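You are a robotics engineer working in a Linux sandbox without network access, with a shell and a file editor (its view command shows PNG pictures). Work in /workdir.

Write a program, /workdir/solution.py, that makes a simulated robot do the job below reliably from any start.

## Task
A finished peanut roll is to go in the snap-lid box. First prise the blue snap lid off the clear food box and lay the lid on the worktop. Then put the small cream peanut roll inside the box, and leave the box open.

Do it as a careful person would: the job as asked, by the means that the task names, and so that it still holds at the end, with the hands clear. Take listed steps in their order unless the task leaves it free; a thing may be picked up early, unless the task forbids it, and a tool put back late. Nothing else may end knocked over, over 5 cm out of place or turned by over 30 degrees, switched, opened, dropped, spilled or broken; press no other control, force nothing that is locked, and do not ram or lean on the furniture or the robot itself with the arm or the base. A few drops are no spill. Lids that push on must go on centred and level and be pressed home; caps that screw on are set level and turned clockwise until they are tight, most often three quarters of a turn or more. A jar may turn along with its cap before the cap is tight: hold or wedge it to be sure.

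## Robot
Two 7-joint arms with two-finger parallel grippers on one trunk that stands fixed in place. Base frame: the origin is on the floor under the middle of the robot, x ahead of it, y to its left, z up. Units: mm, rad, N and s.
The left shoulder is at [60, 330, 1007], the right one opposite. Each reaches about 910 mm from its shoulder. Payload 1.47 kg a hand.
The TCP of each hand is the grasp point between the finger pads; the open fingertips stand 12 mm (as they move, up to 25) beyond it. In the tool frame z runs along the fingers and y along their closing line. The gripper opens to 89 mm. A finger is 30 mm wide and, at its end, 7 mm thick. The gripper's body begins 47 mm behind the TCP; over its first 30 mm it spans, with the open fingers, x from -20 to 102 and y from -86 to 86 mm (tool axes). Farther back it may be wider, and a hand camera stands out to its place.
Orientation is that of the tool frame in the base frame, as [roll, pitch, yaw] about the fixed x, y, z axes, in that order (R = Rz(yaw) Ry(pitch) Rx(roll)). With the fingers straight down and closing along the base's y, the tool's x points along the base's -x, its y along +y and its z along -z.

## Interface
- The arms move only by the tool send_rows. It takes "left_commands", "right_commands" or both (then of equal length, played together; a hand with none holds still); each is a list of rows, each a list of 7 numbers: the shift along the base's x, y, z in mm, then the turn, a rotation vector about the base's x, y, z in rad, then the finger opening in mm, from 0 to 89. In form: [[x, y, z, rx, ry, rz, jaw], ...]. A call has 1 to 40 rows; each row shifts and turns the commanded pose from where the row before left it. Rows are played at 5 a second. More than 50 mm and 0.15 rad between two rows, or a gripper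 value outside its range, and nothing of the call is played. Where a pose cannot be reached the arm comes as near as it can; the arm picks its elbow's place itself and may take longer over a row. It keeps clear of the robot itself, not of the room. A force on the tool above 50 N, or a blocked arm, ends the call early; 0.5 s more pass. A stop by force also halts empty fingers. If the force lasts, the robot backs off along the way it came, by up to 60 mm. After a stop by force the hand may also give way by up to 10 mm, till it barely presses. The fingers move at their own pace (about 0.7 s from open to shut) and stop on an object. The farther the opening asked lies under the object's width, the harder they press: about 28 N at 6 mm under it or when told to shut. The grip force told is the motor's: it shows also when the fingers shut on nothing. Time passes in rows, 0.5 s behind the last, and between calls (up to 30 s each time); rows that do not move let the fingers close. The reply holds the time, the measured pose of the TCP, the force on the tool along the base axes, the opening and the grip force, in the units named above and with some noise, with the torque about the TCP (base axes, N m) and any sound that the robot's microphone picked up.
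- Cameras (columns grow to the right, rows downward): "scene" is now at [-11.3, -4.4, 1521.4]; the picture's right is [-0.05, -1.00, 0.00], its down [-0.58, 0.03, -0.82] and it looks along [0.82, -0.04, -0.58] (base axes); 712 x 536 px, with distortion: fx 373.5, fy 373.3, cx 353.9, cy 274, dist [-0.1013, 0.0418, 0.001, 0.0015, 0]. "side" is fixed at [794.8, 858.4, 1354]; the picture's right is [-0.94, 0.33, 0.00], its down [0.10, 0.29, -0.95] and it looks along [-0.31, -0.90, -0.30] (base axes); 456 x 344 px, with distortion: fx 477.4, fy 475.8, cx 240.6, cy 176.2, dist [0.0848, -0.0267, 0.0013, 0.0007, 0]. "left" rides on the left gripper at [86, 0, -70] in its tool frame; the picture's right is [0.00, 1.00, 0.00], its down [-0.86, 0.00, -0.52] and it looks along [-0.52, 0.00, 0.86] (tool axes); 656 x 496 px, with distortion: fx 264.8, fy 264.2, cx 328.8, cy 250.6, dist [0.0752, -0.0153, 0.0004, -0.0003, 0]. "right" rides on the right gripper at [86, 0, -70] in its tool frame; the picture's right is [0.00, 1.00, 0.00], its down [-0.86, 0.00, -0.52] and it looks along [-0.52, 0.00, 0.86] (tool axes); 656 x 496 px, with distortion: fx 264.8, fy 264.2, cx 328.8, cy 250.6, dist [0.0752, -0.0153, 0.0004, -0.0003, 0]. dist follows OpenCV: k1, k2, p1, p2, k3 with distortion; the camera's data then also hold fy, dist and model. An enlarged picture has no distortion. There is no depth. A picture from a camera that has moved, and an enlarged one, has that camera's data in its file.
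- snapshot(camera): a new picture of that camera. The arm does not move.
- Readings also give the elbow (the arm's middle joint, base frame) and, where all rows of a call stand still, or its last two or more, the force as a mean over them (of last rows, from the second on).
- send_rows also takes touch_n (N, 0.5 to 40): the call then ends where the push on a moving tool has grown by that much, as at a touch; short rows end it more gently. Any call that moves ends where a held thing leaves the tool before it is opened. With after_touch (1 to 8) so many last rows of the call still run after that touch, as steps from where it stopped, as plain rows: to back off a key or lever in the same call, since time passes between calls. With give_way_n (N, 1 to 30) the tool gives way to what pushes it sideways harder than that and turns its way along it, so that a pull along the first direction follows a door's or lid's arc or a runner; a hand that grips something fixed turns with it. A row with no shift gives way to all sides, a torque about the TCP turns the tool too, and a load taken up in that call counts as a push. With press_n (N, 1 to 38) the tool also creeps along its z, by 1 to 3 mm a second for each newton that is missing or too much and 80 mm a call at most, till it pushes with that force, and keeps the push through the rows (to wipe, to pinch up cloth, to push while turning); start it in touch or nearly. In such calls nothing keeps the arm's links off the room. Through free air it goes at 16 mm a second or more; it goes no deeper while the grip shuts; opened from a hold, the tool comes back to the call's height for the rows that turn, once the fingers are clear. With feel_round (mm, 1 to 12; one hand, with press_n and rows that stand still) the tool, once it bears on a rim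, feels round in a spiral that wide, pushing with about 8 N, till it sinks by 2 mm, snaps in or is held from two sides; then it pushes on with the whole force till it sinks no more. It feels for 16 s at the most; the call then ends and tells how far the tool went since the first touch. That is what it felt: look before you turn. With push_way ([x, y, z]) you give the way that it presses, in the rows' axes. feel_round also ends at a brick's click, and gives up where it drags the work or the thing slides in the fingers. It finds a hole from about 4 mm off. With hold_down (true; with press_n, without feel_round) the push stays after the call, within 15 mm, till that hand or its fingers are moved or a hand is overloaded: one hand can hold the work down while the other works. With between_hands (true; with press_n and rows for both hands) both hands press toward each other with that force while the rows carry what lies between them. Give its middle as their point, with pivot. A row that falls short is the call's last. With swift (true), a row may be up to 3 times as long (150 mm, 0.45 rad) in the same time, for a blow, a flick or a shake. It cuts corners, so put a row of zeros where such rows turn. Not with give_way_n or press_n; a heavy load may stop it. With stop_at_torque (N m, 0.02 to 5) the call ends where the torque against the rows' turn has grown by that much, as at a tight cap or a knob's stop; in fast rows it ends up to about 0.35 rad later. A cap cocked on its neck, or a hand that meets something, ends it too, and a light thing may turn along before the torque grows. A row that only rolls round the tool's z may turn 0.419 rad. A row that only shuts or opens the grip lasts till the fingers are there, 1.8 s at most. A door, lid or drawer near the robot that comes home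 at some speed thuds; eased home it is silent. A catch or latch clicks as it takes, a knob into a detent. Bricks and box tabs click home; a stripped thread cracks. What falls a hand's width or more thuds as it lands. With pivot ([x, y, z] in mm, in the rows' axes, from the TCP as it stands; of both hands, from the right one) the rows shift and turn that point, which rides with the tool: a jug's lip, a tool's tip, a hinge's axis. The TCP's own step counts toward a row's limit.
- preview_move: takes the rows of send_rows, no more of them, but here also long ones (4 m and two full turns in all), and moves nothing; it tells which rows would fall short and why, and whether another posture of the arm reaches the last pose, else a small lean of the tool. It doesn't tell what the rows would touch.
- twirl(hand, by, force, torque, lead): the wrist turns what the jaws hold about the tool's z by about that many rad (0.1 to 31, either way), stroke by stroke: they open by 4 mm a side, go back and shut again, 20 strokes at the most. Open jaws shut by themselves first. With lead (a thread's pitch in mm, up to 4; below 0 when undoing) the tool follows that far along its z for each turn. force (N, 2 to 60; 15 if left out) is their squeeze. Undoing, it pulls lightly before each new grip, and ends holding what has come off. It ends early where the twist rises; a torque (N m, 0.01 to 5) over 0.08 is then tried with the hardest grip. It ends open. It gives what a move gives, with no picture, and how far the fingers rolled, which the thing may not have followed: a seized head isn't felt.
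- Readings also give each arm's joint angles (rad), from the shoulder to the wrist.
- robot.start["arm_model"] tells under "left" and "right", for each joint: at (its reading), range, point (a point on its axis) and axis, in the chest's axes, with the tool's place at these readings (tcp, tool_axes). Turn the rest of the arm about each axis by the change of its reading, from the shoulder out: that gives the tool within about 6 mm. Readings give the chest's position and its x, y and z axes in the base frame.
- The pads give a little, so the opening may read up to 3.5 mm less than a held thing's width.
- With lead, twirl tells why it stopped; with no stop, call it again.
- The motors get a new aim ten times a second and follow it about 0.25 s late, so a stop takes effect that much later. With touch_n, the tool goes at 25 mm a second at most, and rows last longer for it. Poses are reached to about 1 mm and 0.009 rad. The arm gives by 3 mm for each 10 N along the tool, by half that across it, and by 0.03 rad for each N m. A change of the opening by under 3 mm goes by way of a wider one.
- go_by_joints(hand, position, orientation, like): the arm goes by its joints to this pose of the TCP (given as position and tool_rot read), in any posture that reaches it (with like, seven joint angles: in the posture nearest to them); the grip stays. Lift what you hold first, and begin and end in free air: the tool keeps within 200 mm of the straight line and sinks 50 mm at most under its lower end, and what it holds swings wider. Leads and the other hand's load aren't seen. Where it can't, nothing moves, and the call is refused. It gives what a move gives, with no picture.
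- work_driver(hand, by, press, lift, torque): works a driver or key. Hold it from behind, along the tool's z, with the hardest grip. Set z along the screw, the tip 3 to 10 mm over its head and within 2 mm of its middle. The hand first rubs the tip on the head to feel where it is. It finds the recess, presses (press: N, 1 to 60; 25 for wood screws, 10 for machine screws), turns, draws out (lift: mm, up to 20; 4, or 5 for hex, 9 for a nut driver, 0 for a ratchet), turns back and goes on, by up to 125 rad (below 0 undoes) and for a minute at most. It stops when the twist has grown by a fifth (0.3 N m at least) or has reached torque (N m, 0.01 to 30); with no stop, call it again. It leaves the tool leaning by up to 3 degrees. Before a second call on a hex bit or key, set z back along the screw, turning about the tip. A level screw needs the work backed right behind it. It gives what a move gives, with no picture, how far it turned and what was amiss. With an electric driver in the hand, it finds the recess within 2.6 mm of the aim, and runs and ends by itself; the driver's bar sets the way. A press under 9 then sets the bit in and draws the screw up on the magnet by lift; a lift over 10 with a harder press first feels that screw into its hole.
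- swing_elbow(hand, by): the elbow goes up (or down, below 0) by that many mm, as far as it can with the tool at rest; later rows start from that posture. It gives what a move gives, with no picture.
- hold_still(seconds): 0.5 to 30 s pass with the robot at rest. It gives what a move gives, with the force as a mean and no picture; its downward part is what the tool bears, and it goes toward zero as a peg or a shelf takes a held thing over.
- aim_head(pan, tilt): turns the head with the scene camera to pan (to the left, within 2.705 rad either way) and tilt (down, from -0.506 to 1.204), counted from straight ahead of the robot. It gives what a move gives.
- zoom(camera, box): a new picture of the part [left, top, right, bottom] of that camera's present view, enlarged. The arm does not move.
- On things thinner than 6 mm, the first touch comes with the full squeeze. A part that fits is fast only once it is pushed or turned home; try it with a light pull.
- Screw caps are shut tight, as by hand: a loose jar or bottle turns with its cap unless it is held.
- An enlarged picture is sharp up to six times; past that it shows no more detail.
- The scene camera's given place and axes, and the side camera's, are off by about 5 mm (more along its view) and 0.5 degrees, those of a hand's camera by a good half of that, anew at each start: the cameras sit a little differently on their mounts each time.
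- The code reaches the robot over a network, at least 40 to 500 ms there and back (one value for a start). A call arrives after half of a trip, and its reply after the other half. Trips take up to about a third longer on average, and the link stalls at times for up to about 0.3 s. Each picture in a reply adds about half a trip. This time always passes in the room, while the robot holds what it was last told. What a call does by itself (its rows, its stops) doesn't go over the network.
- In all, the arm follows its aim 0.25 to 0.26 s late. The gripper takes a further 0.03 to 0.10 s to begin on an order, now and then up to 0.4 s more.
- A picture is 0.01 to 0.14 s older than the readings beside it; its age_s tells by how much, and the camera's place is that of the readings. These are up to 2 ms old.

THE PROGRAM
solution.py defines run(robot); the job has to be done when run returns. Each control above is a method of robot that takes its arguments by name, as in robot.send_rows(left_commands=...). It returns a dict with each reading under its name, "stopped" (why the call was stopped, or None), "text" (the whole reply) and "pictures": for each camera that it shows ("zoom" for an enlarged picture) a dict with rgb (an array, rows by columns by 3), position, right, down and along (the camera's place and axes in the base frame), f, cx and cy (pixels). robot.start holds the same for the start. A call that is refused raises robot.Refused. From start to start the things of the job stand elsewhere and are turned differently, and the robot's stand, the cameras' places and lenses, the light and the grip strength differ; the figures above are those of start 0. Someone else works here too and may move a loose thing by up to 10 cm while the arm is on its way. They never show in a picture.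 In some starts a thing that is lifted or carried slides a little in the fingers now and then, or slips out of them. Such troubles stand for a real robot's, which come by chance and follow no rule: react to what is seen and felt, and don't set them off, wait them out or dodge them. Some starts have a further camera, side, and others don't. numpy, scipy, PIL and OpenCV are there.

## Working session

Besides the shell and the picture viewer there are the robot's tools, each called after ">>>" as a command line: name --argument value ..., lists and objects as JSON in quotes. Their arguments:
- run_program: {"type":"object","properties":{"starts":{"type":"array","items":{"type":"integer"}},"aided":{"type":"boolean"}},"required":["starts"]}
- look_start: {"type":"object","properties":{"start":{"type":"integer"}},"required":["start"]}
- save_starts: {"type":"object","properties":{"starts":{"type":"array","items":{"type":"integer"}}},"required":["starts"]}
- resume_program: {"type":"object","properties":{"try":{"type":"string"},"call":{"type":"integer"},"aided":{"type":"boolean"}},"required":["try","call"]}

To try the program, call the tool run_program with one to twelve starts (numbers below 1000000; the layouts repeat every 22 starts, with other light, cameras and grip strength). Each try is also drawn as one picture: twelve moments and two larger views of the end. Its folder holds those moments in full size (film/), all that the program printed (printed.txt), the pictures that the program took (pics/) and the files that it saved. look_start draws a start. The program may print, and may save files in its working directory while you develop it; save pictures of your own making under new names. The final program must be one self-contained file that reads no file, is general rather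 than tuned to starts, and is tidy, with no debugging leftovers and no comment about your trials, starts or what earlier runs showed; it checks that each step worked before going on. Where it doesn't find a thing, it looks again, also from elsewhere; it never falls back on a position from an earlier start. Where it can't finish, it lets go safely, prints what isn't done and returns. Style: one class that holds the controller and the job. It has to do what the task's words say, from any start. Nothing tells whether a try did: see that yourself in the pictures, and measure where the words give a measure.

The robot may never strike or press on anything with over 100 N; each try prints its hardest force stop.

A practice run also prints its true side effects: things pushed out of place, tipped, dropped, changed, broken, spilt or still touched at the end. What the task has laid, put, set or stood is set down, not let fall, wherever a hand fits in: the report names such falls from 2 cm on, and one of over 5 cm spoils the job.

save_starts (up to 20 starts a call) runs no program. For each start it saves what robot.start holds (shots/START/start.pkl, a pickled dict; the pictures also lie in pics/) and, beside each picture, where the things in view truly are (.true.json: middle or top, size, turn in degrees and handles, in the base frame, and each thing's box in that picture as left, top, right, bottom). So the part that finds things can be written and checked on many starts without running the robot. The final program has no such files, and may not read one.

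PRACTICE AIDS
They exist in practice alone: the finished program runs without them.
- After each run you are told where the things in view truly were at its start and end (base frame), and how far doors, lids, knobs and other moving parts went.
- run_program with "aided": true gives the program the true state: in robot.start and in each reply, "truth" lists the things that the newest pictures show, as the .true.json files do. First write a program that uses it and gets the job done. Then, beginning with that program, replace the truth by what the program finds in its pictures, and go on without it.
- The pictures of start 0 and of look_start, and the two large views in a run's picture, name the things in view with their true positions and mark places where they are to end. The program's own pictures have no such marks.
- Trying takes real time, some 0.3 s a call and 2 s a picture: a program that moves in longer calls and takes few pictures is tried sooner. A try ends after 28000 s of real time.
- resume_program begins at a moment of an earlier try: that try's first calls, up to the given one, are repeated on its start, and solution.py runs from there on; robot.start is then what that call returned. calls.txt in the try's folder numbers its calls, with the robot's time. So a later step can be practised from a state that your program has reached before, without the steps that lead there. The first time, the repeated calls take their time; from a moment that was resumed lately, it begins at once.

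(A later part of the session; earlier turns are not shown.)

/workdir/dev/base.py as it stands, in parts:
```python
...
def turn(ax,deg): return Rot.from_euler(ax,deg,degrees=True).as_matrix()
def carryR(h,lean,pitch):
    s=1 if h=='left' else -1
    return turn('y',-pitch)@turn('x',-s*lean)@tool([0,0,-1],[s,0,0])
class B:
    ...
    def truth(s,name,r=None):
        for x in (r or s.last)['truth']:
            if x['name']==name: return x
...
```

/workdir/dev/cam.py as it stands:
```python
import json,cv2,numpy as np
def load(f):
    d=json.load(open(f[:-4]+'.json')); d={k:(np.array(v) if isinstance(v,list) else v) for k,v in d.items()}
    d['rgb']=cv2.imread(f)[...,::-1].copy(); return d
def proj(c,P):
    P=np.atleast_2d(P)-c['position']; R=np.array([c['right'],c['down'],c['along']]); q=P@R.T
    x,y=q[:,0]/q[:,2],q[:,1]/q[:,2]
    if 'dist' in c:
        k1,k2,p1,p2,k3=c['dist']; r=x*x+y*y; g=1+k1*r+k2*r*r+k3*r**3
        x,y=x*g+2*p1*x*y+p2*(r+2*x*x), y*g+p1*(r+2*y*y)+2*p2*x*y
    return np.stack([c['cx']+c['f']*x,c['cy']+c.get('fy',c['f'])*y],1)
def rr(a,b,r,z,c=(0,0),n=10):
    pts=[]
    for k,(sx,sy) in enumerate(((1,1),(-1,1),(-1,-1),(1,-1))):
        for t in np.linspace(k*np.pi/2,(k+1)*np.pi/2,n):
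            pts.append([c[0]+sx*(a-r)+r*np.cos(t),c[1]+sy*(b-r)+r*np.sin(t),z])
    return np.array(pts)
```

```bash
cd /workdir && python3 - <<'E'
import pickle,json,glob,numpy as np
st=pickle.load(open('shots/0/start.pkl','rb'))
print(st.keys()); print(np.round(st['arm_model']['left']['range'],2).tolist(), np.round(st['arm_model']['right']['range'],2).tolist())
print(np.round(st['arm_model']['left']['point'],1).tolist(), st['arm_model']['left']['tcp'])
print({k:(v if k!='rgb' else v.shape) for k,v in st['pictures']['left'].items()})
print(open('runs/011_start2/pics/007_left.json').read())
print(open('runs/011_start2/calls.txt').read()[:900])
T={}
for s in range(20):
    th={}
    for f in glob.glob(f'shots/{s}/pics/*.true.json'):
        for t in json.load(open(f))['things']:
            if t['name'] in('food box','dropped peanut roll','frying cupboard worktop'): th[t['name']]=t
    b=th.get('food box',{}).get('centre'); r=th.get('dropped peanut roll',{}); w=th['frying cupboard worktop']['top']
    T[s]=dict(box=b,roll=r.get('centre'),ryaw=r.get('yaw'),top=w)
    print(s,b,r.get('centre'),r.get('yaw'),w[:2], b and b[1]-w[1])
json.dump(T,open('dev/truth.json','w'))
E
```

```text
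dict_keys(['stopped', 'text', 'time', 'left_position', 'left_tool_rot', 'left_wrist_force', 'left_torque', 'left_gripper_width', 'left_finger_force', 'left_joint angles', 'left_elbow', 'right_position', 'right_tool_rot', 'right_wrist_force', 'right_torque', 'right_gripper_width', 'right_finger_force', 'right_joint angles', 'right_elbow', 'chest position', 'chest axes', 'head pan, tilt', 'pictures', 'arm_model'])
[[-3.05, 3.05], [-2.02, 2.06], [-3.05, 3.05], [-0.05, 3.16], [-3.05, 3.05], [-1.66, 3.11], [-3.05, 3.05]] [[-3.05, 3.05], [-2.02, 2.06], [-3.05, 3.05], [-0.05, 3.16], [-3.05, 3.05], [-1.66, 3.11], [-3.05, 3.05]]
[[60.0, 330.0, 0.0], [60.0, 330.0, 0.0], [9.4, 384.8, 283.3], [49.7, 353.8, 296.5], [319.1, 146.0, 383.4], [319.1, 146.0, 383.4], [378.9, 99.0, 286.4]] [378.9, 99.0, 136.6]
{'position': array([ 293.1,   98.1, 1213.7]), 'right': array([-1.2e-03,  1.0e+00,  2.0e-04]), 'down': array([0.8553, 0.001 , 0.518 ]), 'along': array([ 5.180e-01,  8.000e-04, -8.553e-01]), 'f': 264.8, 'cx': 328.8, 'cy': 250.6, 'fy': 264.2, 'dist': array([ 0.0752, -0.0153,  0.0004, -0.0003,  0.    ]), 'model': 'radial', 'age_s': 0.041, 'rgb': (496, 656, 3)}
{"position": [483.9, 256.3, 1177.4], "right": [0.9779, -0.0024, 0.2088], "down": [-0.1103, -0.8549, 0.5069], "along": [0.1772, -0.5188, -0.8364], "f": 264.8, "cx": 328.8, "cy": 250.6, "fy": 264.2, "dist": [0.0752, -0.0153, 0.0004, -0.0003, 0], "model": "radial", "age_s": 0.031}
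1 1.7 s send_rows
2 7.3 s go_by_joints
3 13.3 s go_by_joints
4 14.4 s send_rows
5 14.5 s snapshot
6 14.6 s snapshot
7 16.0 s send_rows
8 16.0 s snapshot
9 16.1 s snapshot

0 [600.0, -177.0, 900.0] [511.0, 70.0, 875.0] 111.0 [758.0, -280.0] 103.0
1 [600.0, -51.0, 900.0] [625.0, 198.0, 875.0] 150.0 [758.0, -230.0] 179.0
2 [650.0, 47.0, 900.0] [702.0, 324.0, 875.0] 2.0 [808.0, -230.0] 277.0
3 [600.0, -113.0, 900.0] [506.0, 199.0, 875.0] -82.0 [758.0, -230.0] 117.0
4 [600.0, -85.0, 900.0] [658.0, 183.0, 875.0] -89.0 [758.0, -280.0] 195.0
5 [600.0, -171.0, 900.0] [657.0, 137.0, 875.0] -65.0 [758.0, -330.0] 159.0
6 [600.0, -178.0, 900.0] [602.0, -3.0, 875.0] 55.0 [758.0, -230.0] 52.0
7 [594.0, 0.0, 900.0] [594.0, 327.0, 875.0] 104.0 [808.0, -230.0] 230.0
8 [592.0, -50.0, 900.0] [553.0, 290.0, 875.0] -99.0 [808.0, -280.0] 230.0
9 [600.0, -134.0, 900.0] [546.0, 146.0, 875.0] -54.0 [758.0, -230.0] 96.0
10 [600.0, -110.0, 900.0] [480.0, 167.0, 875.0] 81.0 [758.0, -280.0] 170.0
11 [600.0, -53.0, 900.0] [547.0, -154.0, 875.0] -90.0 [758.0, -330.0] 277.0
12 [650.0, -134.0, 900.0] [591.0, 41.0, 875.0] 58.0 [808.0, -230.0] 96.0
13 [600.0, -193.0, 900.0] [671.0, -101.0, 875.0] 113.0 [758.0, -330.0] 137.0
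14 [600.0, -82.0, 900.0] [649.0, 153.0, 875.0] 21.0 [758.0, -230.0] 148.0
15 [600.0, -143.0, 900.0] [563.0, -244.0, 875.0] 144.0 [758.0, -330.0] 187.0
16 [556.0, -50.0, 900.0] [726.0, 104.0, 875.0] -169.0 [758.0, -280.0] 230.0
17 [527.0, -50.0, 900.0] [507.0, 35.0, 875.0] -179.0 [758.0, -280.0] 230.0
18 [600.0, -153.0, 900.0] [613.0, 72.0, 875.0] -162.0 [758.0, -230.0] 77.0
19 [650.0, -183.0, 900.0] [695.0, 90.0, 875.0] 88.0 [808.0, -280.0] 97.0
```

```bash
cd /workdir && cat > dev/p1.py <<'E'
import math
import cv2
import numpy as np
from scipy.spatial.transform import Rotation

HANDS = ('left', 'right')
SIDE = {'left': 1, 'right': -1}
UP = np.array([0.0, 0.0, 1.0])

def tip_reach(opening):
    return math.sqrt(52 ** 2 - (opening / 2 - 10) ** 2) - 27

def hand_parts(opening):
    tip, half = tip_reach(opening), opening / 2
    knuckle = min(52 + half, 87)
    def solid(*edges):
        return np.array([(x * s, y, z) for x, y, z in edges for s in (1, -1)], float)
    fingers = [solid((15, half, tip), (15, half + 7, tip), (15, half, tip - 42), (15, half + 7, tip - 42)),
               solid((9, half + 7, tip - 9), (9, half + 15, tip - 11), (9, half + 7, tip - 44), (9, half + 15, tip - 44)),
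               solid((19, half + 3, tip - 39), (19, half + 17, tip - 39), (10, knuckle, tip - 62), (10, knuckle, tip - 76), (19, 6, -55), (19, 40, -80))]
    body = solid(*[(x, y * s, z) for x, y, z in ((22, 46, -47), (38, 53, -75), (38, 50, -150)) for s in (1, -1)])
    camera = np.array([(x, y, z) for x, z in ((73, -77), (97, -63), (110, -85), (38, -130), (38, -110)) for y in (17, -17)], float)
    return fingers + [part * [1, -1, 1] for part in fingers] + [body, camera]

def edge_points(corners, n=6):
    a, b = np.triu_indices(len(corners), 1)
    share = np.linspace(0, 1, n)[:, None, None]
    return (corners[a] * share + corners[b] * (1 - share)).reshape(-1, 3)

def project(view, points):
    q = (points - view['position']) @ np.array([view['right'], view['down'], view['along']]).T
    depth = np.maximum(q[..., 2], 1e-3)
    x, y = q[..., 0] / depth, q[..., 1] / depth
    r = x * x + y * y
    ahead = (q[..., 2] > 5) & (r < 3.5)
    k1, k2, p1, p2, k3 = view.get('dist', np.zeros(5))
    r = np.minimum(r, 3.5)
    gain = 1 + k1 * r + k2 * r ** 2 + k3 * r ** 3
    u = x * gain + 2 * p1 * x * y + p2 * (r + 2 * x * x)
    v = y * gain + p1 * (r + 2 * y * y) + 2 * p2 * x * y
    return view['cx'] + view['f'] * u, view['cy'] + view.get('fy', view['f']) * v, ahead
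E
cat > dev/t5.py <<'E'
import sys; sys.path.insert(0,'dev')
from p1 import *; from cam import load; from base import carryR; import pickle
ims=[]
def draw(v,p,R,w):
    im=v['rgb'][...,::-1].copy()
    for part in hand_parts(w):
        u,vv,ok=project(v,edge_points(part)@R.T+p)
        if ok.sum()>2: cv2.polylines(im,[cv2.convexHull(np.stack([u,vv],1)[ok].astype(np.int32))],True,(0,255,255),1)
    return cv2.resize(im,(640,480))
for f,w in (('017',0),('024',34),('026',89)):
    r=pickle.load(open(f'runs/011_start0/pose{w}.pkl','rb'))
    ims.append(draw(load(f'runs/011_start0/pics/{f}_zoom.png'),np.array(r['left_position']),Rotation.from_euler('xyz',r['left_tool_rot']).as_matrix(),w))
ims.append(draw(load('runs/011_start0/pics/007_left.png'),np.array([500,170,1110]),carryR('left',0,12),0))
from base import turn
ims.append(draw(load('runs/009_start0/pics/103_left.png'),np.array([511,70,940]),turn('z',21)@carryR('left',0,0),34))
ims.append(draw(load('runs/009_start0/pics/099_left.png'),np.array([511,70,1000]),carryR('left',0,0),89))
cv2.imwrite('dev/m.jpg',np.vstack([np.hstack(ims[:3]),np.hstack(ims[3:])]))
E
python3 dev/t5.py
```

```text
(no output)
```

View /workdir/dev/m.jpg

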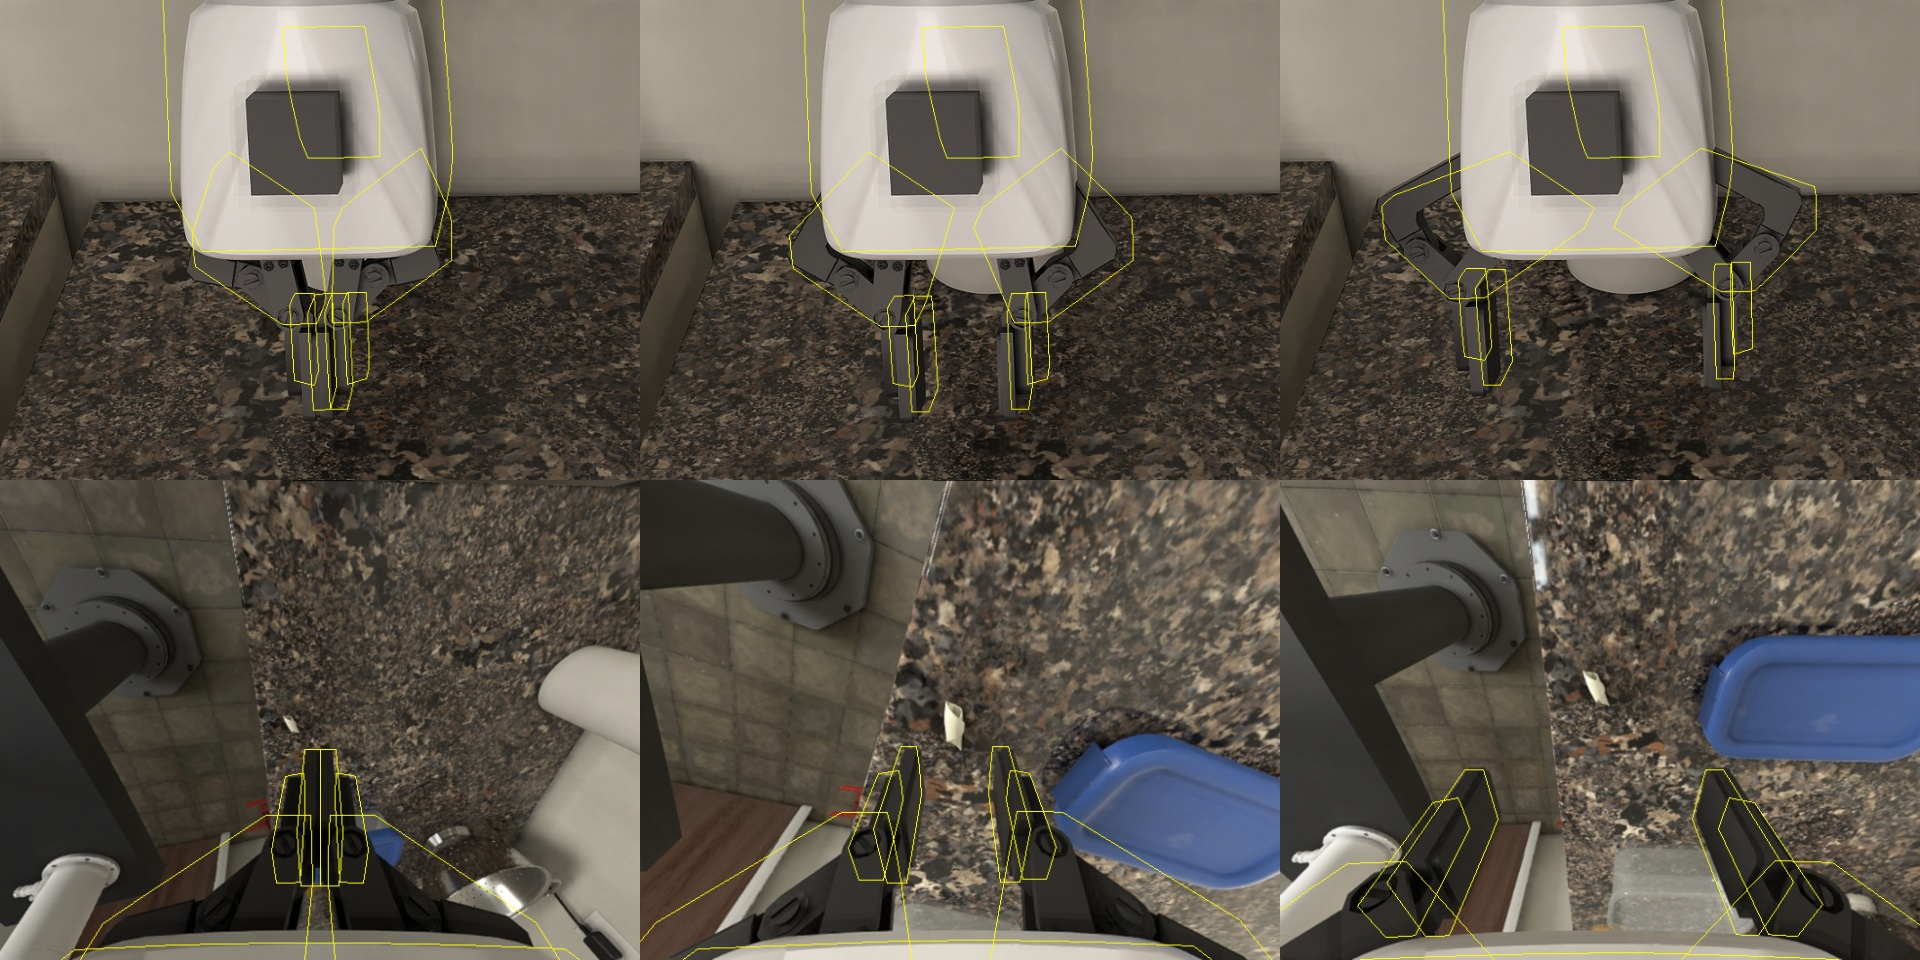

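```bash
cd /workdir && python3 - <<'E'
import cv2,numpy as np,sys,json
sys.path.insert(0,'dev')
from p1 import *; from cam import load; import pickle
st=pickle.load(open('shots/0/start.pkl','rb'))
v=load('shots/0/pics/000_side.png'); im=cv2.resize(v['rgb'][...,::-1],None,fx=3,fy=3,interpolation=cv2.INTER_CUBIC)
R=Rotation.from_euler('xyz',st['left_tool_rot']).as_matrix()
for part in hand_parts(89):
    u,vv,ok=project(v,edge_points(part)@R.T+st['left_position'])
    cv2.polylines(im,[cv2.convexHull((np.stack([u,vv],1)[ok]*3).astype(np.int32))],True,(0,255,255),1)
a=cv2.resize(cv2.imread('runs/011_start0/pics/016_scene.png'),None,fx=1.5,fy=1.5)
cv2.imwrite('dev/m.jpg',np.hstack([im[:804,600:],a]))
print(json.load(open('runs/011_start0/pics/016_scene.json')), pickle.load(open('runs/011_start0/pose0.pkl','rb'))['left_tool_rot'])
E
```

```text
{'position': [-11.3, -4.4, 1521.4], 'right': [-0.0481, -0.9988, 0.0], 'down': [-0.5764, 0.0278, -0.8167], 'along': [0.8158, -0.0393, -0.577], 'f': 373.5, 'cx': 353.9, 'cy': 274.0, 'fy': 373.3, 'dist': [-0.1013, 0.0418, 0.001, 0.0015, 0], 'model': 'radial', 'age_s': 0.044} [-3.138, 0.353, 0.0]
```

View /workdir/dev/m.jpg

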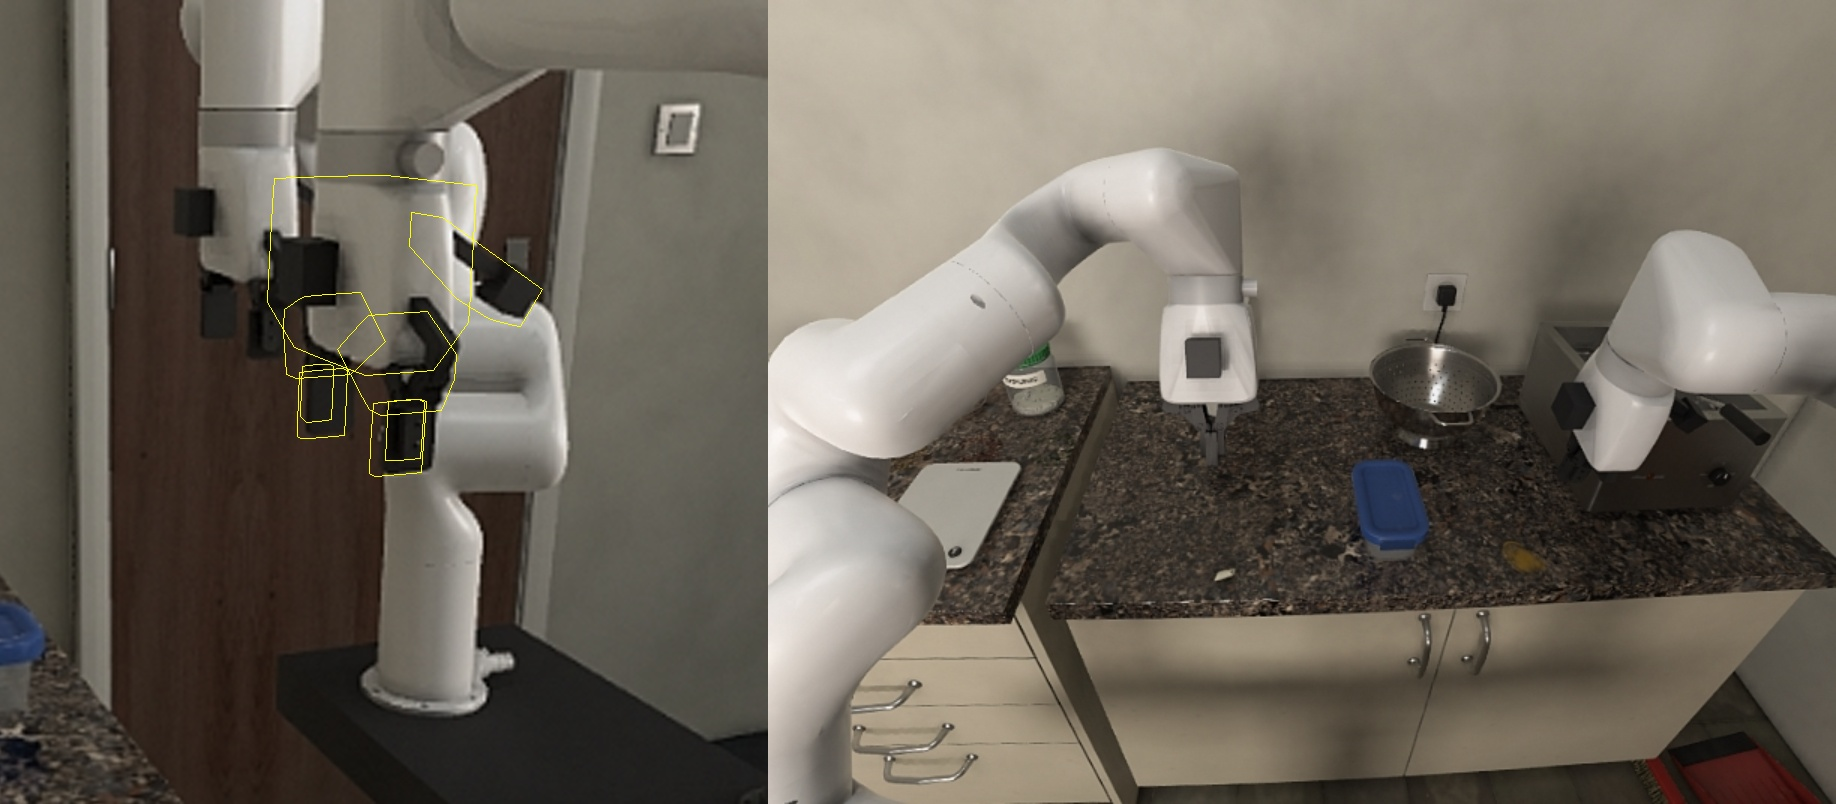

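```bash
cd /workdir && cat > solution.py <<'E'
"""Prise the snap lid off the food box, lay it on the worktop and put the peanut roll in the box.

One hand holds the box while the other hooks its shut fingers under the lid's skirt and lifts
until the lid pops. The lid is wider than a gripper opens, so both hands carry it between them.
The roll is fragile and is gripped with a few newtons only. Lengths are in mm, forces in N.
"""
import itertools
import math
import re

import cv2
import numpy as np
from scipy.spatial.transform import Rotation

HANDS = ('left', 'right')
SIDE = {'left': 1, 'right': -1}
UP = np.array([0.0, 0.0, 1.0])
OPEN = 89.0

# Outlines are (half length, half width, corner radius); heights count from the worktop.
BOX_RIM, BOX_FOOT, BOX_HEIGHT = (81, 45, 23), (72, 36, 18), 61
BOX_WALL = 40                                   # half width just under the lid's skirt
LID_SKIRT, LID_TOP, LID_HEIGHT = (85, 49, 26), (80, 44, 21), 17
TAB_DROP, TAB_HALF_WIDTH = 9, 25                # the tabs at the lid's ends, on which it stands
SKIRT_ON_BOX, SKIRT_ON_WORKTOP = 52, 9.5        # height of the skirt's lower edge
ROLL_LENGTH, ROLL_WIDTH, ROLL_HEIGHT = 37, 12, 9

# Points of the shut fingers in the tool frame: the edge that prises and the edge that carries.
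HOOK = np.array([15.0, 0.0, 24.0])
HEEL = np.array([-15.0, 0.0, 24.0])

# Arm postures (joint angles) and the arm's build.
POSTURE_ABOVE = [0.4, -0.2, -0.1, 2.0, 0.1, 1.0, 1.7]
POSTURE_HOLD = [0.8, 0.5, -0.2, 2.6, 0.6, -1.1, 0.1]
POSTURE_PRISE = [0.8, 0.5, 0.0, 1.7, 0.3, 0.7, -1.0]
ARM_LENGTH, WRIST_BACK, WRIST_OFFSET = 635, 247, 76

# The part of the room that is searched, and the places (x, |y|) from which the hands look at it.
AREA_LOW, AREA_HIGH = np.array([340, -500]), np.array([900, 500])
STATIONS = (((500, 320), (550, 215), (500, 110)),
            ((600, 350), (650, 240), (600, 130)))


def turn(axis, degrees):
    return Rotation.from_euler(axis, degrees, degrees=True).as_matrix()


def wrap(degrees, period=360):
    return (degrees + period / 2) % period - period / 2


def place(pose, point):
    """A point given in the frame of a thing at pose (x, y, yaw), in base coordinates."""
    return turn('z', pose[2]) @ np.array(point, float) + [pose[0], pose[1], 0]


def outline(shape, height):
    """Points round a rounded rectangle, and the directions of their outward normals."""
    length, width, radius = shape
    corners = np.array([(1, 1), (-1, 1), (-1, -1), (1, -1)]) * (length - radius, width - radius)
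    centres, angles = [], []
    for k in range(4):
        count = (5, 11)[k % 2]
        centres += list(np.linspace(corners[k - 1], corners[k], count)) + [corners[k]] * 5
        angles += [90 * k] * count + list(90 * k + np.arange(15, 90, 15))
    angles = np.radians(angles)
    points = np.array(centres) + radius * np.column_stack([np.cos(angles), np.sin(angles)])
    return np.column_stack([points, np.full(len(points), float(height))]), angles


def outside(points, pose, shape):
    """How far points lie outside a rounded rectangle at pose, seen from above (inside: below 0)."""
    length, width, radius = shape
    local = (np.asarray(points)[..., :2] - pose[:2]) @ turn('z', pose[2])[:2, :2]
    beyond = np.abs(local) - (length - radius, width - radius)
    return (np.linalg.norm(np.maximum(beyond, 0), axis=-1)
            + np.minimum(beyond.max(axis=-1), 0) - radius)


def tip_reach(opening):
    """How far the fingertips stand beyond the TCP."""
    return math.sqrt(52 ** 2 - (opening / 2 - 10) ** 2) - 27


def hand_parts(opening):
    """The gripper as convex parts, each a cloud of points in the tool frame."""
    tip, half = tip_reach(opening), opening / 2
    knuckle = min(52 + half, 87)
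    finger = [[(15, y, z) for y in (half, half + 7) for z in (tip, tip - 42)],
              [(9, y, z) for y in (half + 7, half + 15) for z in (tip - 10, tip - 44)],
              [(19, half + 3, tip - 39), (19, half + 17, tip - 39), (10, knuckle, tip - 62),
               (10, knuckle, tip - 76), (19, 6, -55), (19, 40, -80)]]
    parts = [[(x * flip, y * side, z) for x, y, z in part for flip in (1, -1)]
             for part in finger for side in (1, -1)]
    body = [(x * flip, y, z) for x, y, z in ((22, 46, -47), (38, 53, -75), (38, 50, -150))
            for flip in (1, -1)]
    camera = [(x, 17, z) for x, z in ((73, -77), (97, -63), (110, -85), (38, -130), (38, -110))]
    block = [(x, 18, z) for x in (-30, -62) for z in (-79, -119)]
    parts += [[(x, y * side, z) for x, y, z in part for side in (1, -1)]
              for part in (body, camera, block)]
    share = np.linspace(0, 1, 6)[:, None, None]
    clouds = []
    for corners in map(np.array, parts):
        a, b = np.triu_indices(len(corners), 1)
        clouds.append((corners[a] * share + corners[b] * (1 - share)).reshape(-1, 3))
    return clouds


def pointing_down(azimuth, tilt=0, side_tilt=0):
    """Tool axes with the fingers down and the camera standing out toward azimuth.

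    tilt swings the fingertips toward the camera's side, side_tilt along the closing line.
    """
    return turn('z', azimuth) @ turn('y', -tilt) @ turn('x', 180 + side_tilt)


def project(view, points):
    """Pixel columns and rows of points, and which of them lie ahead of the camera."""
    local = (points - view['position']) @ np.array([view['right'], view['down'], view['along']]).T
    depth = np.maximum(local[..., 2], 1e-3)
    x, y = local[..., 0] / depth, local[..., 1] / depth
    r = np.minimum(x * x + y * y, 3.5)
    k1, k2, p1, p2, k3 = view.get('dist', np.zeros(5))
    gain = 1 + k1 * r + k2 * r ** 2 + k3 * r ** 3
    u = x * gain + 2 * p1 * x * y + p2 * (r + 2 * x * x)
    v = y * gain + p1 * (r + 2 * y * y) + 2 * p2 * x * y
    return (view['cx'] + view['f'] * u, view['cy'] + view.get('fy', view['f']) * v,
            (local[..., 2] > 5) & (r < 3.5))


def sample(view, image, points):
    """The image's values at a 2-D array of points, and which of them the camera really sees."""
    u, v, ahead = project(view, points)
    u, v = (np.where(ahead, c, -9).astype(np.float32) for c in (u, v))
    seen = cv2.remap(view['clear'], u, v, cv2.INTER_NEAREST) > 0
    return cv2.remap(image, u, v, cv2.INTER_LINEAR), seen


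def level_grid(low, high, cell, height):
    x, y = np.meshgrid(np.arange(low[0], high[0], cell), np.arange(low[1], high[1], cell),
                       indexing='ij')
    return np.dstack([x, y, np.full(x.shape, float(height))])


def disc(diameter):
    size = int(diameter) // 2 * 2 + 1
    return cv2.getStructuringElement(cv2.MORPH_ELLIPSE, (size, size))


class RollBoxer:
    """The controller and the job. A step that cannot be finished raises RuntimeError."""

    def __init__(self, robot):
        self.robot = robot
        self.reading = robot.start
        self.aim = {hand: self.pose(hand) for hand in HANDS}
        self.jaw = dict.fromkeys(HANDS, OPEN)
        self.travel_height = min(self.aim[hand][0][2] for hand in HANDS) - 15
        self.shoulder = {hand: np.add(robot.start['arm_model'][hand]['point'][0],
                                      robot.start['chest position']) for hand in HANDS}
        self.top = None                 # the worktop's height
        self.free = None                # map of the bare worktop
        self.box = None                 # (x, y, yaw)
        self.lid = None                 # (x, y, yaw, height of the skirt's lower edge)
        self.carrying = ()              # the hands that bear something
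        self.to_do = ['prise the lid off', 'lay the lid on the worktop', 'put the roll in the box']

    # ---------------------------------------------------------------- seeing

    def prepare(self, picture):
        """A picture as a view: its colours as floats, and a mask of what no gripper hides."""
        view = dict(picture, rgb=picture['rgb'].astype(np.float32))
        hidden = np.zeros(view['rgb'].shape[:2], np.uint8)
        for hand in HANDS:
            position, axes = self.pose(hand)
            for part in hand_parts(min(self.reading[hand + '_gripper_width'], OPEN)):
                u, v, ahead = project(view, part @ axes.T + position)
                if ahead.sum() > 2:
                    pixels = np.column_stack([u, v])[ahead].astype(np.int32)
                    cv2.fillConvexPoly(hidden, cv2.convexHull(pixels), 1)
        hidden[[0, -1]] = hidden[:, [0, -1]] = 1
        view['clear'] = 1 - cv2.dilate(hidden, disc(7))
        return view

    @staticmethod
    def agreement(pair, grid, window):
        """Local correlation of two views laid on a level grid: high where a surface is that high."""
        def mean(image):
            return cv2.blur(image, (window, window))

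        (a, seen_a), (b, seen_b) = (sample(view, view['grain'], grid) for view in pair)
        seen = mean((seen_a & seen_b).astype(np.float32)) > 0.99
        return seen * mean(a * b) / np.sqrt((mean(a * a) + 1e-4) * (mean(b * b) + 1e-4))

    def map_worktop(self, pairs):
        """Find the worktop's height and its bare part from pairs of views."""
        for view in itertools.chain(*pairs):
            grey = np.log(view['rgb'].mean(axis=2) + 10)
            view['grain'] = np.clip(cv2.GaussianBlur(grey, (0, 0), 1.0)
                                    - cv2.GaussianBlur(grey, (0, 0), 4.0), -0.15, 0.15)

        def support(height):
            grid = level_grid(AREA_LOW, AREA_HIGH, 4, height)
            return sum((np.maximum(self.agreement(pair, grid, 7), 0) ** 4).sum() for pair in pairs)

        if self.top is None:
            rough = max(np.arange(-450, -120, 6) + self.travel_height, key=support)
            self.top = float(max(rough + np.arange(-5, 5.1, 0.5), key=support))
        grid = level_grid(AREA_LOW, AREA_HIGH, 2, self.top)
        best = np.max([self.agreement(pair, grid, 11) for pair in pairs], axis=0)
        bare = cv2.morphologyEx((best > 0.6).astype(np.uint8), cv2.MORPH_OPEN, disc(9))
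        self.free = cv2.morphologyEx(bare, cv2.MORPH_CLOSE, disc(9))
        if self.free.mean() < 0.05:
            self.top = None

    def contrast(self, views, key, rings, poses, band):
        """For each pose (x, y, yaw, height), the step in a feature across the thing's silhouette."""
        points = np.array([ring[0] for ring in rings])
        yaw = np.radians(poses[:, 2])[:, None]
        normal = np.exp(1j * (rings[0][1] + yaw))
        flat = ((points[..., 0] + 1j * points[..., 1]) * np.exp(1j * yaw)[:, None]
                + (poses[:, 0] + 1j * poses[:, 1])[:, None, None])
        heights = self.top + points[..., 2] + poses[:, 3, None, None]
        level = heights.mean()
        total, count = 0, 0
        for view in views:
            x, y, z = view['position']
            cast = (flat - complex(x, y)) * (z - level) / (z - heights) + complex(x, y)
            outermost = (cast * normal.conj()[:, None]).real.argmax(axis=1)
            edge = np.take_along_axis(cast, outermost[:, None], axis=1)[:, 0]
            (inner, seen_inner), (outer, seen_outer) = (
                sample(view, view[key], np.dstack([p.real, p.imag, np.full(p.shape, level)]))
                for p in (edge - band * normal, edge + band * normal))
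            seen = seen_inner & seen_outer
            total = total + ((inner - outer) * seen).sum(axis=1)
            count = count + seen.sum(axis=1)
        return total / (count + 10)

    def fit(self, views, key, rings, guess, spread, heights):
        """The pose near guess (x, y) whose silhouette fits best, and how well (0 to 1)."""
        shifts = np.arange(-spread, spread + 1, 8)
        poses = np.array(list(itertools.product(guess[0] + shifts, guess[1] + shifts,
                                                range(-90, 90, 10), heights)), float)
        scores = np.concatenate([self.contrast(views, key, rings, part, 7)
                                 for part in np.array_split(poses, len(poses) // 4000 + 1)])
        pose = poses[scores.argmax()]
        steps = np.array(list(itertools.product(*[(-1, 0, 1)] * 3,
                                                (-2, 0, 2) if len(heights) > 1 else (0,))))
        for size, band in ((4, 5), (2, 3), (1, 2), (0.5, 1.5)):
            for _ in range(4):
                poses = pose + size * steps
                pose = poses[self.contrast(views, key, rings, poses, band).argmax()]
        pose[2] = wrap(pose[2], 180)
        return pose, self.contrast(views, key, rings, pose[None], 3)[0]

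    def find_lid(self, views, heights):
        """The lid's pose (x, y, yaw, height) from its blue silhouette, or None."""
        grid = level_grid(AREA_LOW, AREA_HIGH, 4, self.top + np.mean(heights) + 12)
        votes = np.zeros(grid.shape[:2], np.uint8)
        for view in views:
            blue = view['rgb'] @ np.array([-0.5, -0.5, 1], np.float32)
            vivid = (blue > 0.25 * view['rgb'][..., 2]) & (blue > 20)
            full = np.percentile(blue[vivid], 70) if vivid.sum() > 300 else 255
            view['blue'] = np.clip((blue / full - 0.3) / 0.3, 0, 1).astype(np.float32)
            values, seen = sample(view, view['blue'], grid)
            votes |= seen & (values > 0.9)
        _, _, stats, centres = cv2.connectedComponentsWithStats(
            cv2.morphologyEx(votes, cv2.MORPH_OPEN, disc(5)))
        skirt = outline(LID_SKIRT, 0)
        skirt[0][np.abs(skirt[0][:, 1]) < TAB_HALF_WIDTH, 2] = -TAB_DROP
        rings = [skirt, outline(LID_SKIRT, 11), outline(LID_TOP, LID_HEIGHT)]
        fits = [self.fit(views, 'blue', rings, AREA_LOW + 4 * centre[::-1], 48, heights)
                for centre, area in zip(centres[1:], stats[1:, cv2.CC_STAT_AREA]) if area > 200]
        pose, quality = max(fits, key=lambda found: found[1], default=(None, 0))
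        return pose if quality > 0.55 else None
E
cat > dev/off.py <<'E'
import sys,json,glob,time; sys.path.insert(0,'/workdir'); sys.path.insert(0,'/workdir/dev')
import importlib, numpy as np, cv2, pickle
import solution as S
from cam import load
from scipy.spatial.transform import Rotation as Rot
T={int(k):v for k,v in json.load(open('/workdir/dev/truth.json')).items()}
class Fake: start=pickle.load(open('/workdir/shots/0/start.pkl','rb'))
def new(): return S.RollBoxer(Fake)
def view(b,f,w=89):
    """hand picture -> view, tool pose recovered from the camera's place"""
    v=load(f); h=f.split('_')[-1][:-4]; b.reading=dict(b.reading)
    for g in S.HANDS: b.reading[g+'_position']=[0,0,-900]
    if h in S.HANDS:
        C=np.array([[0,1,0],[-.8553,0,-.518],[-.518,0,.8553]]); R=np.array([v['right'],v['down'],v['along']]).T@C
        b.reading[h+'_position']=v['position']-R@[86,0,-70]; b.reading[h+'_tool_rot']=Rot.from_matrix(R).as_euler('xyz'); b.reading[h+'_gripper_width']=w
    return b.prepare(v)
E
cat >> solution.py <<'E'

    def pose(self, hand):
        return (np.array(self.reading[hand + '_position'], float),
                Rotation.from_euler('xyz', self.reading[hand + '_tool_rot']).as_matrix())
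E
cat > dev/t6.py <<'E'
from off import *
ims=[]
for s in (0,2,6,7,8,10,11,13,15,16,17,19):
    b=new(); V=[view(b,f'/workdir/runs/011_start{s}/pics/{n}.png',0) for n in ('007_left','010_left','008_right','011_right')]
    t=time.time(); b.map_worktop([V[:2],V[2:]]); t1=time.time()
    tops=[]
    for p in (V[:2],V[2:]):
        c=new(); c.map_worktop([p]); tops.append(c.top)
    t2=time.time(); l=b.find_lid(V,(9.5,52)); t3=time.time()
    print(s,b.top,tops,None if l is None else (l-[*T[s]['box'][:2],0,0]).round(1),[None if (m:=b.find_lid([v],(52,))) is None else (m-[*T[s]['box'][:2],0,0])[:3].round(1).tolist() for v in V],round(t1-t,1),round(t3-t2,1))
    g=S.level_grid(S.AREA_LOW,S.AREA_HIGH,2,b.top); acc=0;n=0
    for v in V:
        a,m=S.sample(v,v['rgb'],g); acc=acc+a*m[...,None]; n=n+m[...,None]
    im=(acc/np.maximum(n,1)*1.3).clip(0,255).astype(np.uint8)[...,::-1].copy(); im[...,1]=np.where(b.free,np.minimum(im[...,1].astype(int)+50,255),im[...,1])
    ims.append(im[::-1,::-1])
cv2.imwrite('m.jpg',np.vstack([np.hstack(ims[i:i+4]) for i in (0,4,8)]))
E
cd dev && python3 t6.py
```

```text
0 868.0 [866.5, 870.5] [ 2.4  3.8  0.  52. ] [None, None, [3.4, 3.8, 0.0], [1.8, 3.3, 0.5]] 2.2 1.2
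2 874.5 [872.0, 876.0] [-0. -1.  1. 49.] [[-4.7, 0.0, 0.0], [-3.8, 0.6, 0.5], None, None] 1.9 1.0
6 872.5 [875.0, 866.5] [-0.6  3.9  0.  46. ] [None, None, [-5.2, 1.3, 0.0], [-2.2, 3.8, 1.0]] 2.2 1.0
7 869.0 [868.0, 870.0] [ 0.3  4.  -0.5 54. ] [[-1.6, 1.8, 0.0], None, None, None] 1.6 0.9
8 869.0 [869.5, 868.5] [ 6.2  6.1 -1.  50. ] [None, None, [5.9, 4.9, -1.5], [6.1, 4.6, -0.5]] 1.7 0.8
10 868.0 [866.0, 872.5] [-1.2  3.4  0.  56. ] [None, None, [-0.2, 6.2, 0.0], [-1.8, 6.3, 0.0]] 1.7 0.9
11 868.5 [866.0, 870.5] None [None, None, [1.4, 2.9, -2.0], [0.4, 3.8, 3.0]] 1.6 0.8
13 872.0 [876.5, 866.5] [ 2.7  3.2  0.5 45. ] [None, None, [2.8, 0.4, -0.5], [3.1, 0.7, -1.0]] 1.8 1.0
15 874.0 [873.0, 875.5] [-1.9  2.4  0.  51. ] [None, None, [-1.1, 1.6, 0.5], [-2.1, 2.0, 0.0]] 2.0 1.1
16 867.0 [865.5, 869.5] [-1.2  1.5 -0.5 55. ] [None, None, [-1.3, 4.4, 0.0], [-1.9, 5.0, 0.0]] 2.0 1.1
17 868.0 [865.0, 873.5] [-0.   5.1  4.5 54. ] [None, [0.6, -1.4, 0.0], [0.4, 8.7, 3.5], [-0.7, 7.2, 4.0]] 2.1 1.1
19 871.5 [869.0, 878.5] [ 4.  -0.1  0.  55. ] [None, None, [6.8, 1.0, 0.0], [4.0, 1.3, 0.0]] 2.4 1.2
```

View /workdir/dev/m.jpg

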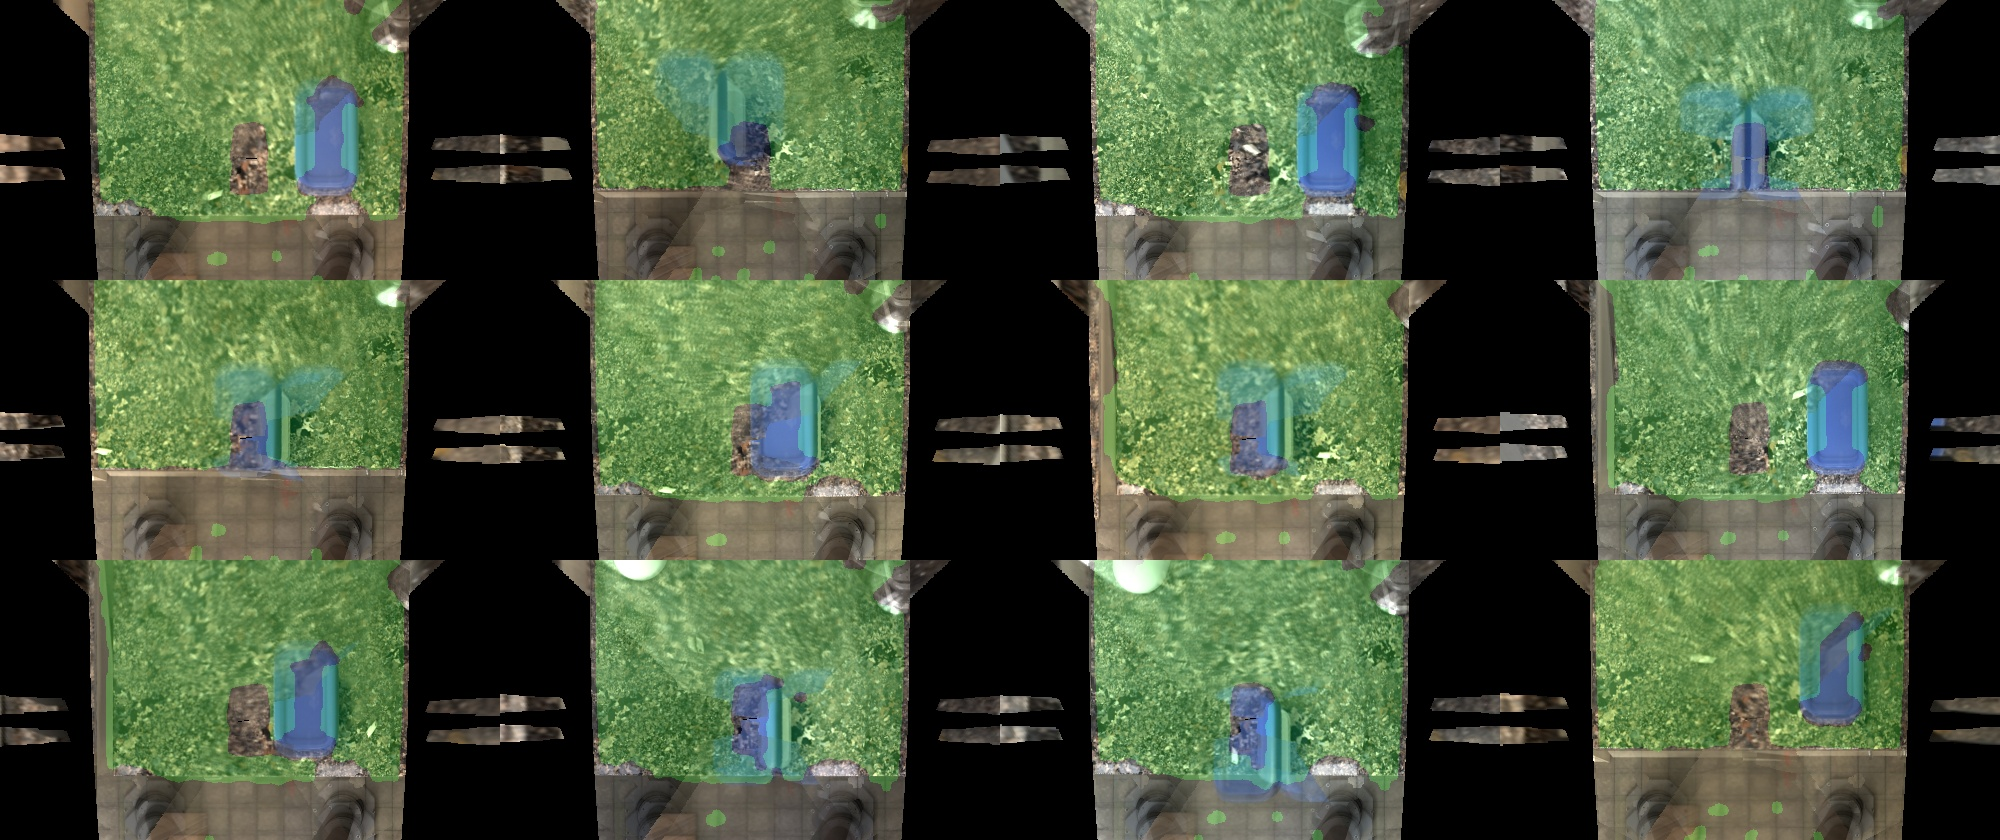

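```bash
cd /workdir && grep -h "\[" runs/004_start0/printed.txt | sed -n 1,14p | cut -c1-230; grep -n "go_by_joints\|joints(" runs/004_start0/solution.py | cut -c1-250; grep -h -i "pop" runs/006_start0/printed.txt | cut -c1-700 | head -3; head -12 runs/006_start0/printed.txt | cut -c1-200
```

```text
left t 17.3 p [500.5, 59.0, 1101.3] rot [3.14, -0.002, 3.14] F [-0.4, 0.5, 0.0] T [0.01, 0.0, 0.01] w 0.0 22.5 stop None [] []
left t 21.1 p [586.4, -25.2, 1013.4] rot [3.136, -1.22, -1.569] F [-0.6, 0.1, 0.7] T [0.03, 0.0, -0.02] w 0.0 22.9 stop None [] []
[0.478, 0.375, -0.229, 1.799, 1.48, 1.213, -2.091]
left t 23.4 p [587.7, -78.4, 906.7] rot [3.14, -1.22, -1.565] F [0.0, 0.3, 1.0] T [0.0, 0.0, -0.01] w 0.0 23.1 stop None [] []
left t 24.4 p [587.0, -76.1, 909.4] rot [3.142, -1.22, -1.565] F [0.5, -0.3, 0.7] T [0.0, 0.0, -0.02] w 0.0 22.6 stop None [] []
left t 27.6 p [586.5, -109.9, 907.3] rot [3.14, -1.229, -1.573] F [-0.8, 1.1, 0.4] T [-0.03, 0.01, -0.02] w 0.0 22.1 stop stopped in row 1 (left hand): the force on the tool changed by as much as was asked; the commanded pose now 
[-15.5         36.47738233 912.84488573] [0.532, 0.635, -0.113, 1.689, 1.651, 1.068, -2.251]
left t 28.7 p [586.7, -108.8, 908.3] rot [3.142, -1.229, -1.573] F [0.0, 0.5, 0.3] T [0.0, -0.01, -0.02] w 0.0 22.8 stop None [] []
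[-15.3         37.57738233 913.84488573]
left t 31.3 p [587.0, -108.7, 910.8] rot [3.141, -1.229, -1.574] F [0.8, -0.3, 0.5] T [0.02, -0.03, 0.0] w 0.0 23.0 stop None [] []
right t 31.3 p [543.6, -176.6, 893.3] rot [3.134, -1.276, -0.003] F [0.6, 0.0, 0.2] T [0.0, -0.02, 0.0] w 77.8 28.6 stop None [] []
  tip [-15.1  37.7 916.6] []
left t 32.3 p [586.8, -107.5, 912.4] rot [3.141, -1.229, -1.574] F [-0.7, 0.0, 0.4] T [0.01, 0.02, 0.05] w 0.0 22.6 stop None [] []
right t 32.3 p [543.6, -176.7, 893.3] rot [3.134, -1.276, -0.003] F [1.0, 0.1, -0.4] T [-0.01, 0.02, -0.01] w 77.8 27.6 stop None [] []
40:    def joints(s,h,p,R,like):
41:        r=s.take(s.r.go_by_joints(hand=h,position=[float(v) for v in p],orientation=[float(v) for v in Rot.from_matrix(R).as_euler('xyz')],like=like))
left 45.5 [587.0, -107.4, 916.8] F [-0.26, 0.73, -0.93] other [544.0, -176.3, 893.2] [0.29, -0.53, 1.81]  ['heard: pop']
{'stopped': None, 'text': "time: 45.5\nleft_position: [587.0, -107.4, 916.8]\nleft_tool_rot: [-3.138, -1.224, -1.578]\nleft_wrist_force: [0.1, -0.3, 0.5]\nleft_mean force: [-0.26, 0.73, -0.93]\nleft_torque: [0.0, 0.0, 0.0]\nleft_gripper_width: 0.1\nleft_finger_force: 22.7\nleft_joint angles: [0.532, 0.614, -0.117, 1.695, 1.634, 1.066, -2.231]\nleft_elbow: [243.1, 224.8, 1218.9]\nright_position: [544.0, -176.3, 893.2]\nright_tool_rot: [3.135, -1.275, -0.003]\nright_wrist_force: [-0.2, -0.6, 0.9]\nright_mean force: [0.29, -0.53, 1.81]\nright_torque: [-0.05, -0.02, 0.02]\nright_gripper_width: 77.8\nright_finger_force: 28.2\nright_joint angles: [0.827, 0.534, -0.227, 2.616, 0.613, -1.206, 0.094]
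left 34.8 [586.4, -107.5, 912.7] F [-0.02, 0.07, 0.01] other [544.1, -176.6, 893.2] [-0.3, 0.21, -0.13]  []
left 36.5 [586.4, -107.5, 912.7] F [-0.21, 0.08, 0.24] other [544.1, -176.6, 893.2] [-0.1, 0.12, 0.33]  []
left 38.1 [586.3, -107.5, 913.1] F [0.11, 0.1, 0.33] other [544.2, -176.6, 893.5] [-0.13, 0.28, 0.53]  []
left 39.8 [586.4, -107.6, 913.1] F [0.0, 0.06, -0.24] other [544.2, -176.6, 893.4] [-0.16, -0.24, 1.19]  []
left 41.4 [586.2, -106.8, 913.7] F [-0.24, 0.06, -0.38] other [544.2, -176.6, 893.5] [0.03, -0.17, 1.47]  []
left 43.1 [586.2, -106.8, 913.7] F [0.09, -0.25, -0.07] other [544.2, -176.6, 893.5] [-0.01, -0.17, 1.38]  []
left 45.5 [587.0, -107.4, 916.8] F [-0.26, 0.73, -0.93] other [544.0, -176.3, 893.2] [0.29, -0.53, 1.81]  ['heard: pop']
{'stopped': None, 'text': "time: 45.5\nleft_position: [587.0, -107.4, 916.8]\nleft_tool_rot: [-3.138, -1.224, -1.578]\nleft_wrist_force: [0.1, -0.3, 0.5]\nleft_mean force: [-0.26, 0.73, -0.93]\nleft_t
    [('food box', [602.0, -177.0, 900.0], -1.0, 0, [870.0, 931.0]), ('lid', [602.0, -178.0, 931.0], -1.0, 1, [921.0, 941.0])]
left 48.3 [586.7, -107.3, 917.9] F [-0.23, 0.01, -0.03] other [544.1, -176.7, 893.2] [-0.07, 0.18, -0.04]  []
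    [('food box', [602.0, -178.0, 900.0], -1.0, 0, [870.0, 931.0]), ('lid', [602.0, -178.0, 932.0], -1.0, 2, [920.0, 944.0])]
left 51.9 [586.5, -67.6, 917.3] F [0.22, -0.19, 0.1] other [544.1, -176.6, 893.2] [-0.31, 0.08, -0.16]  []
```

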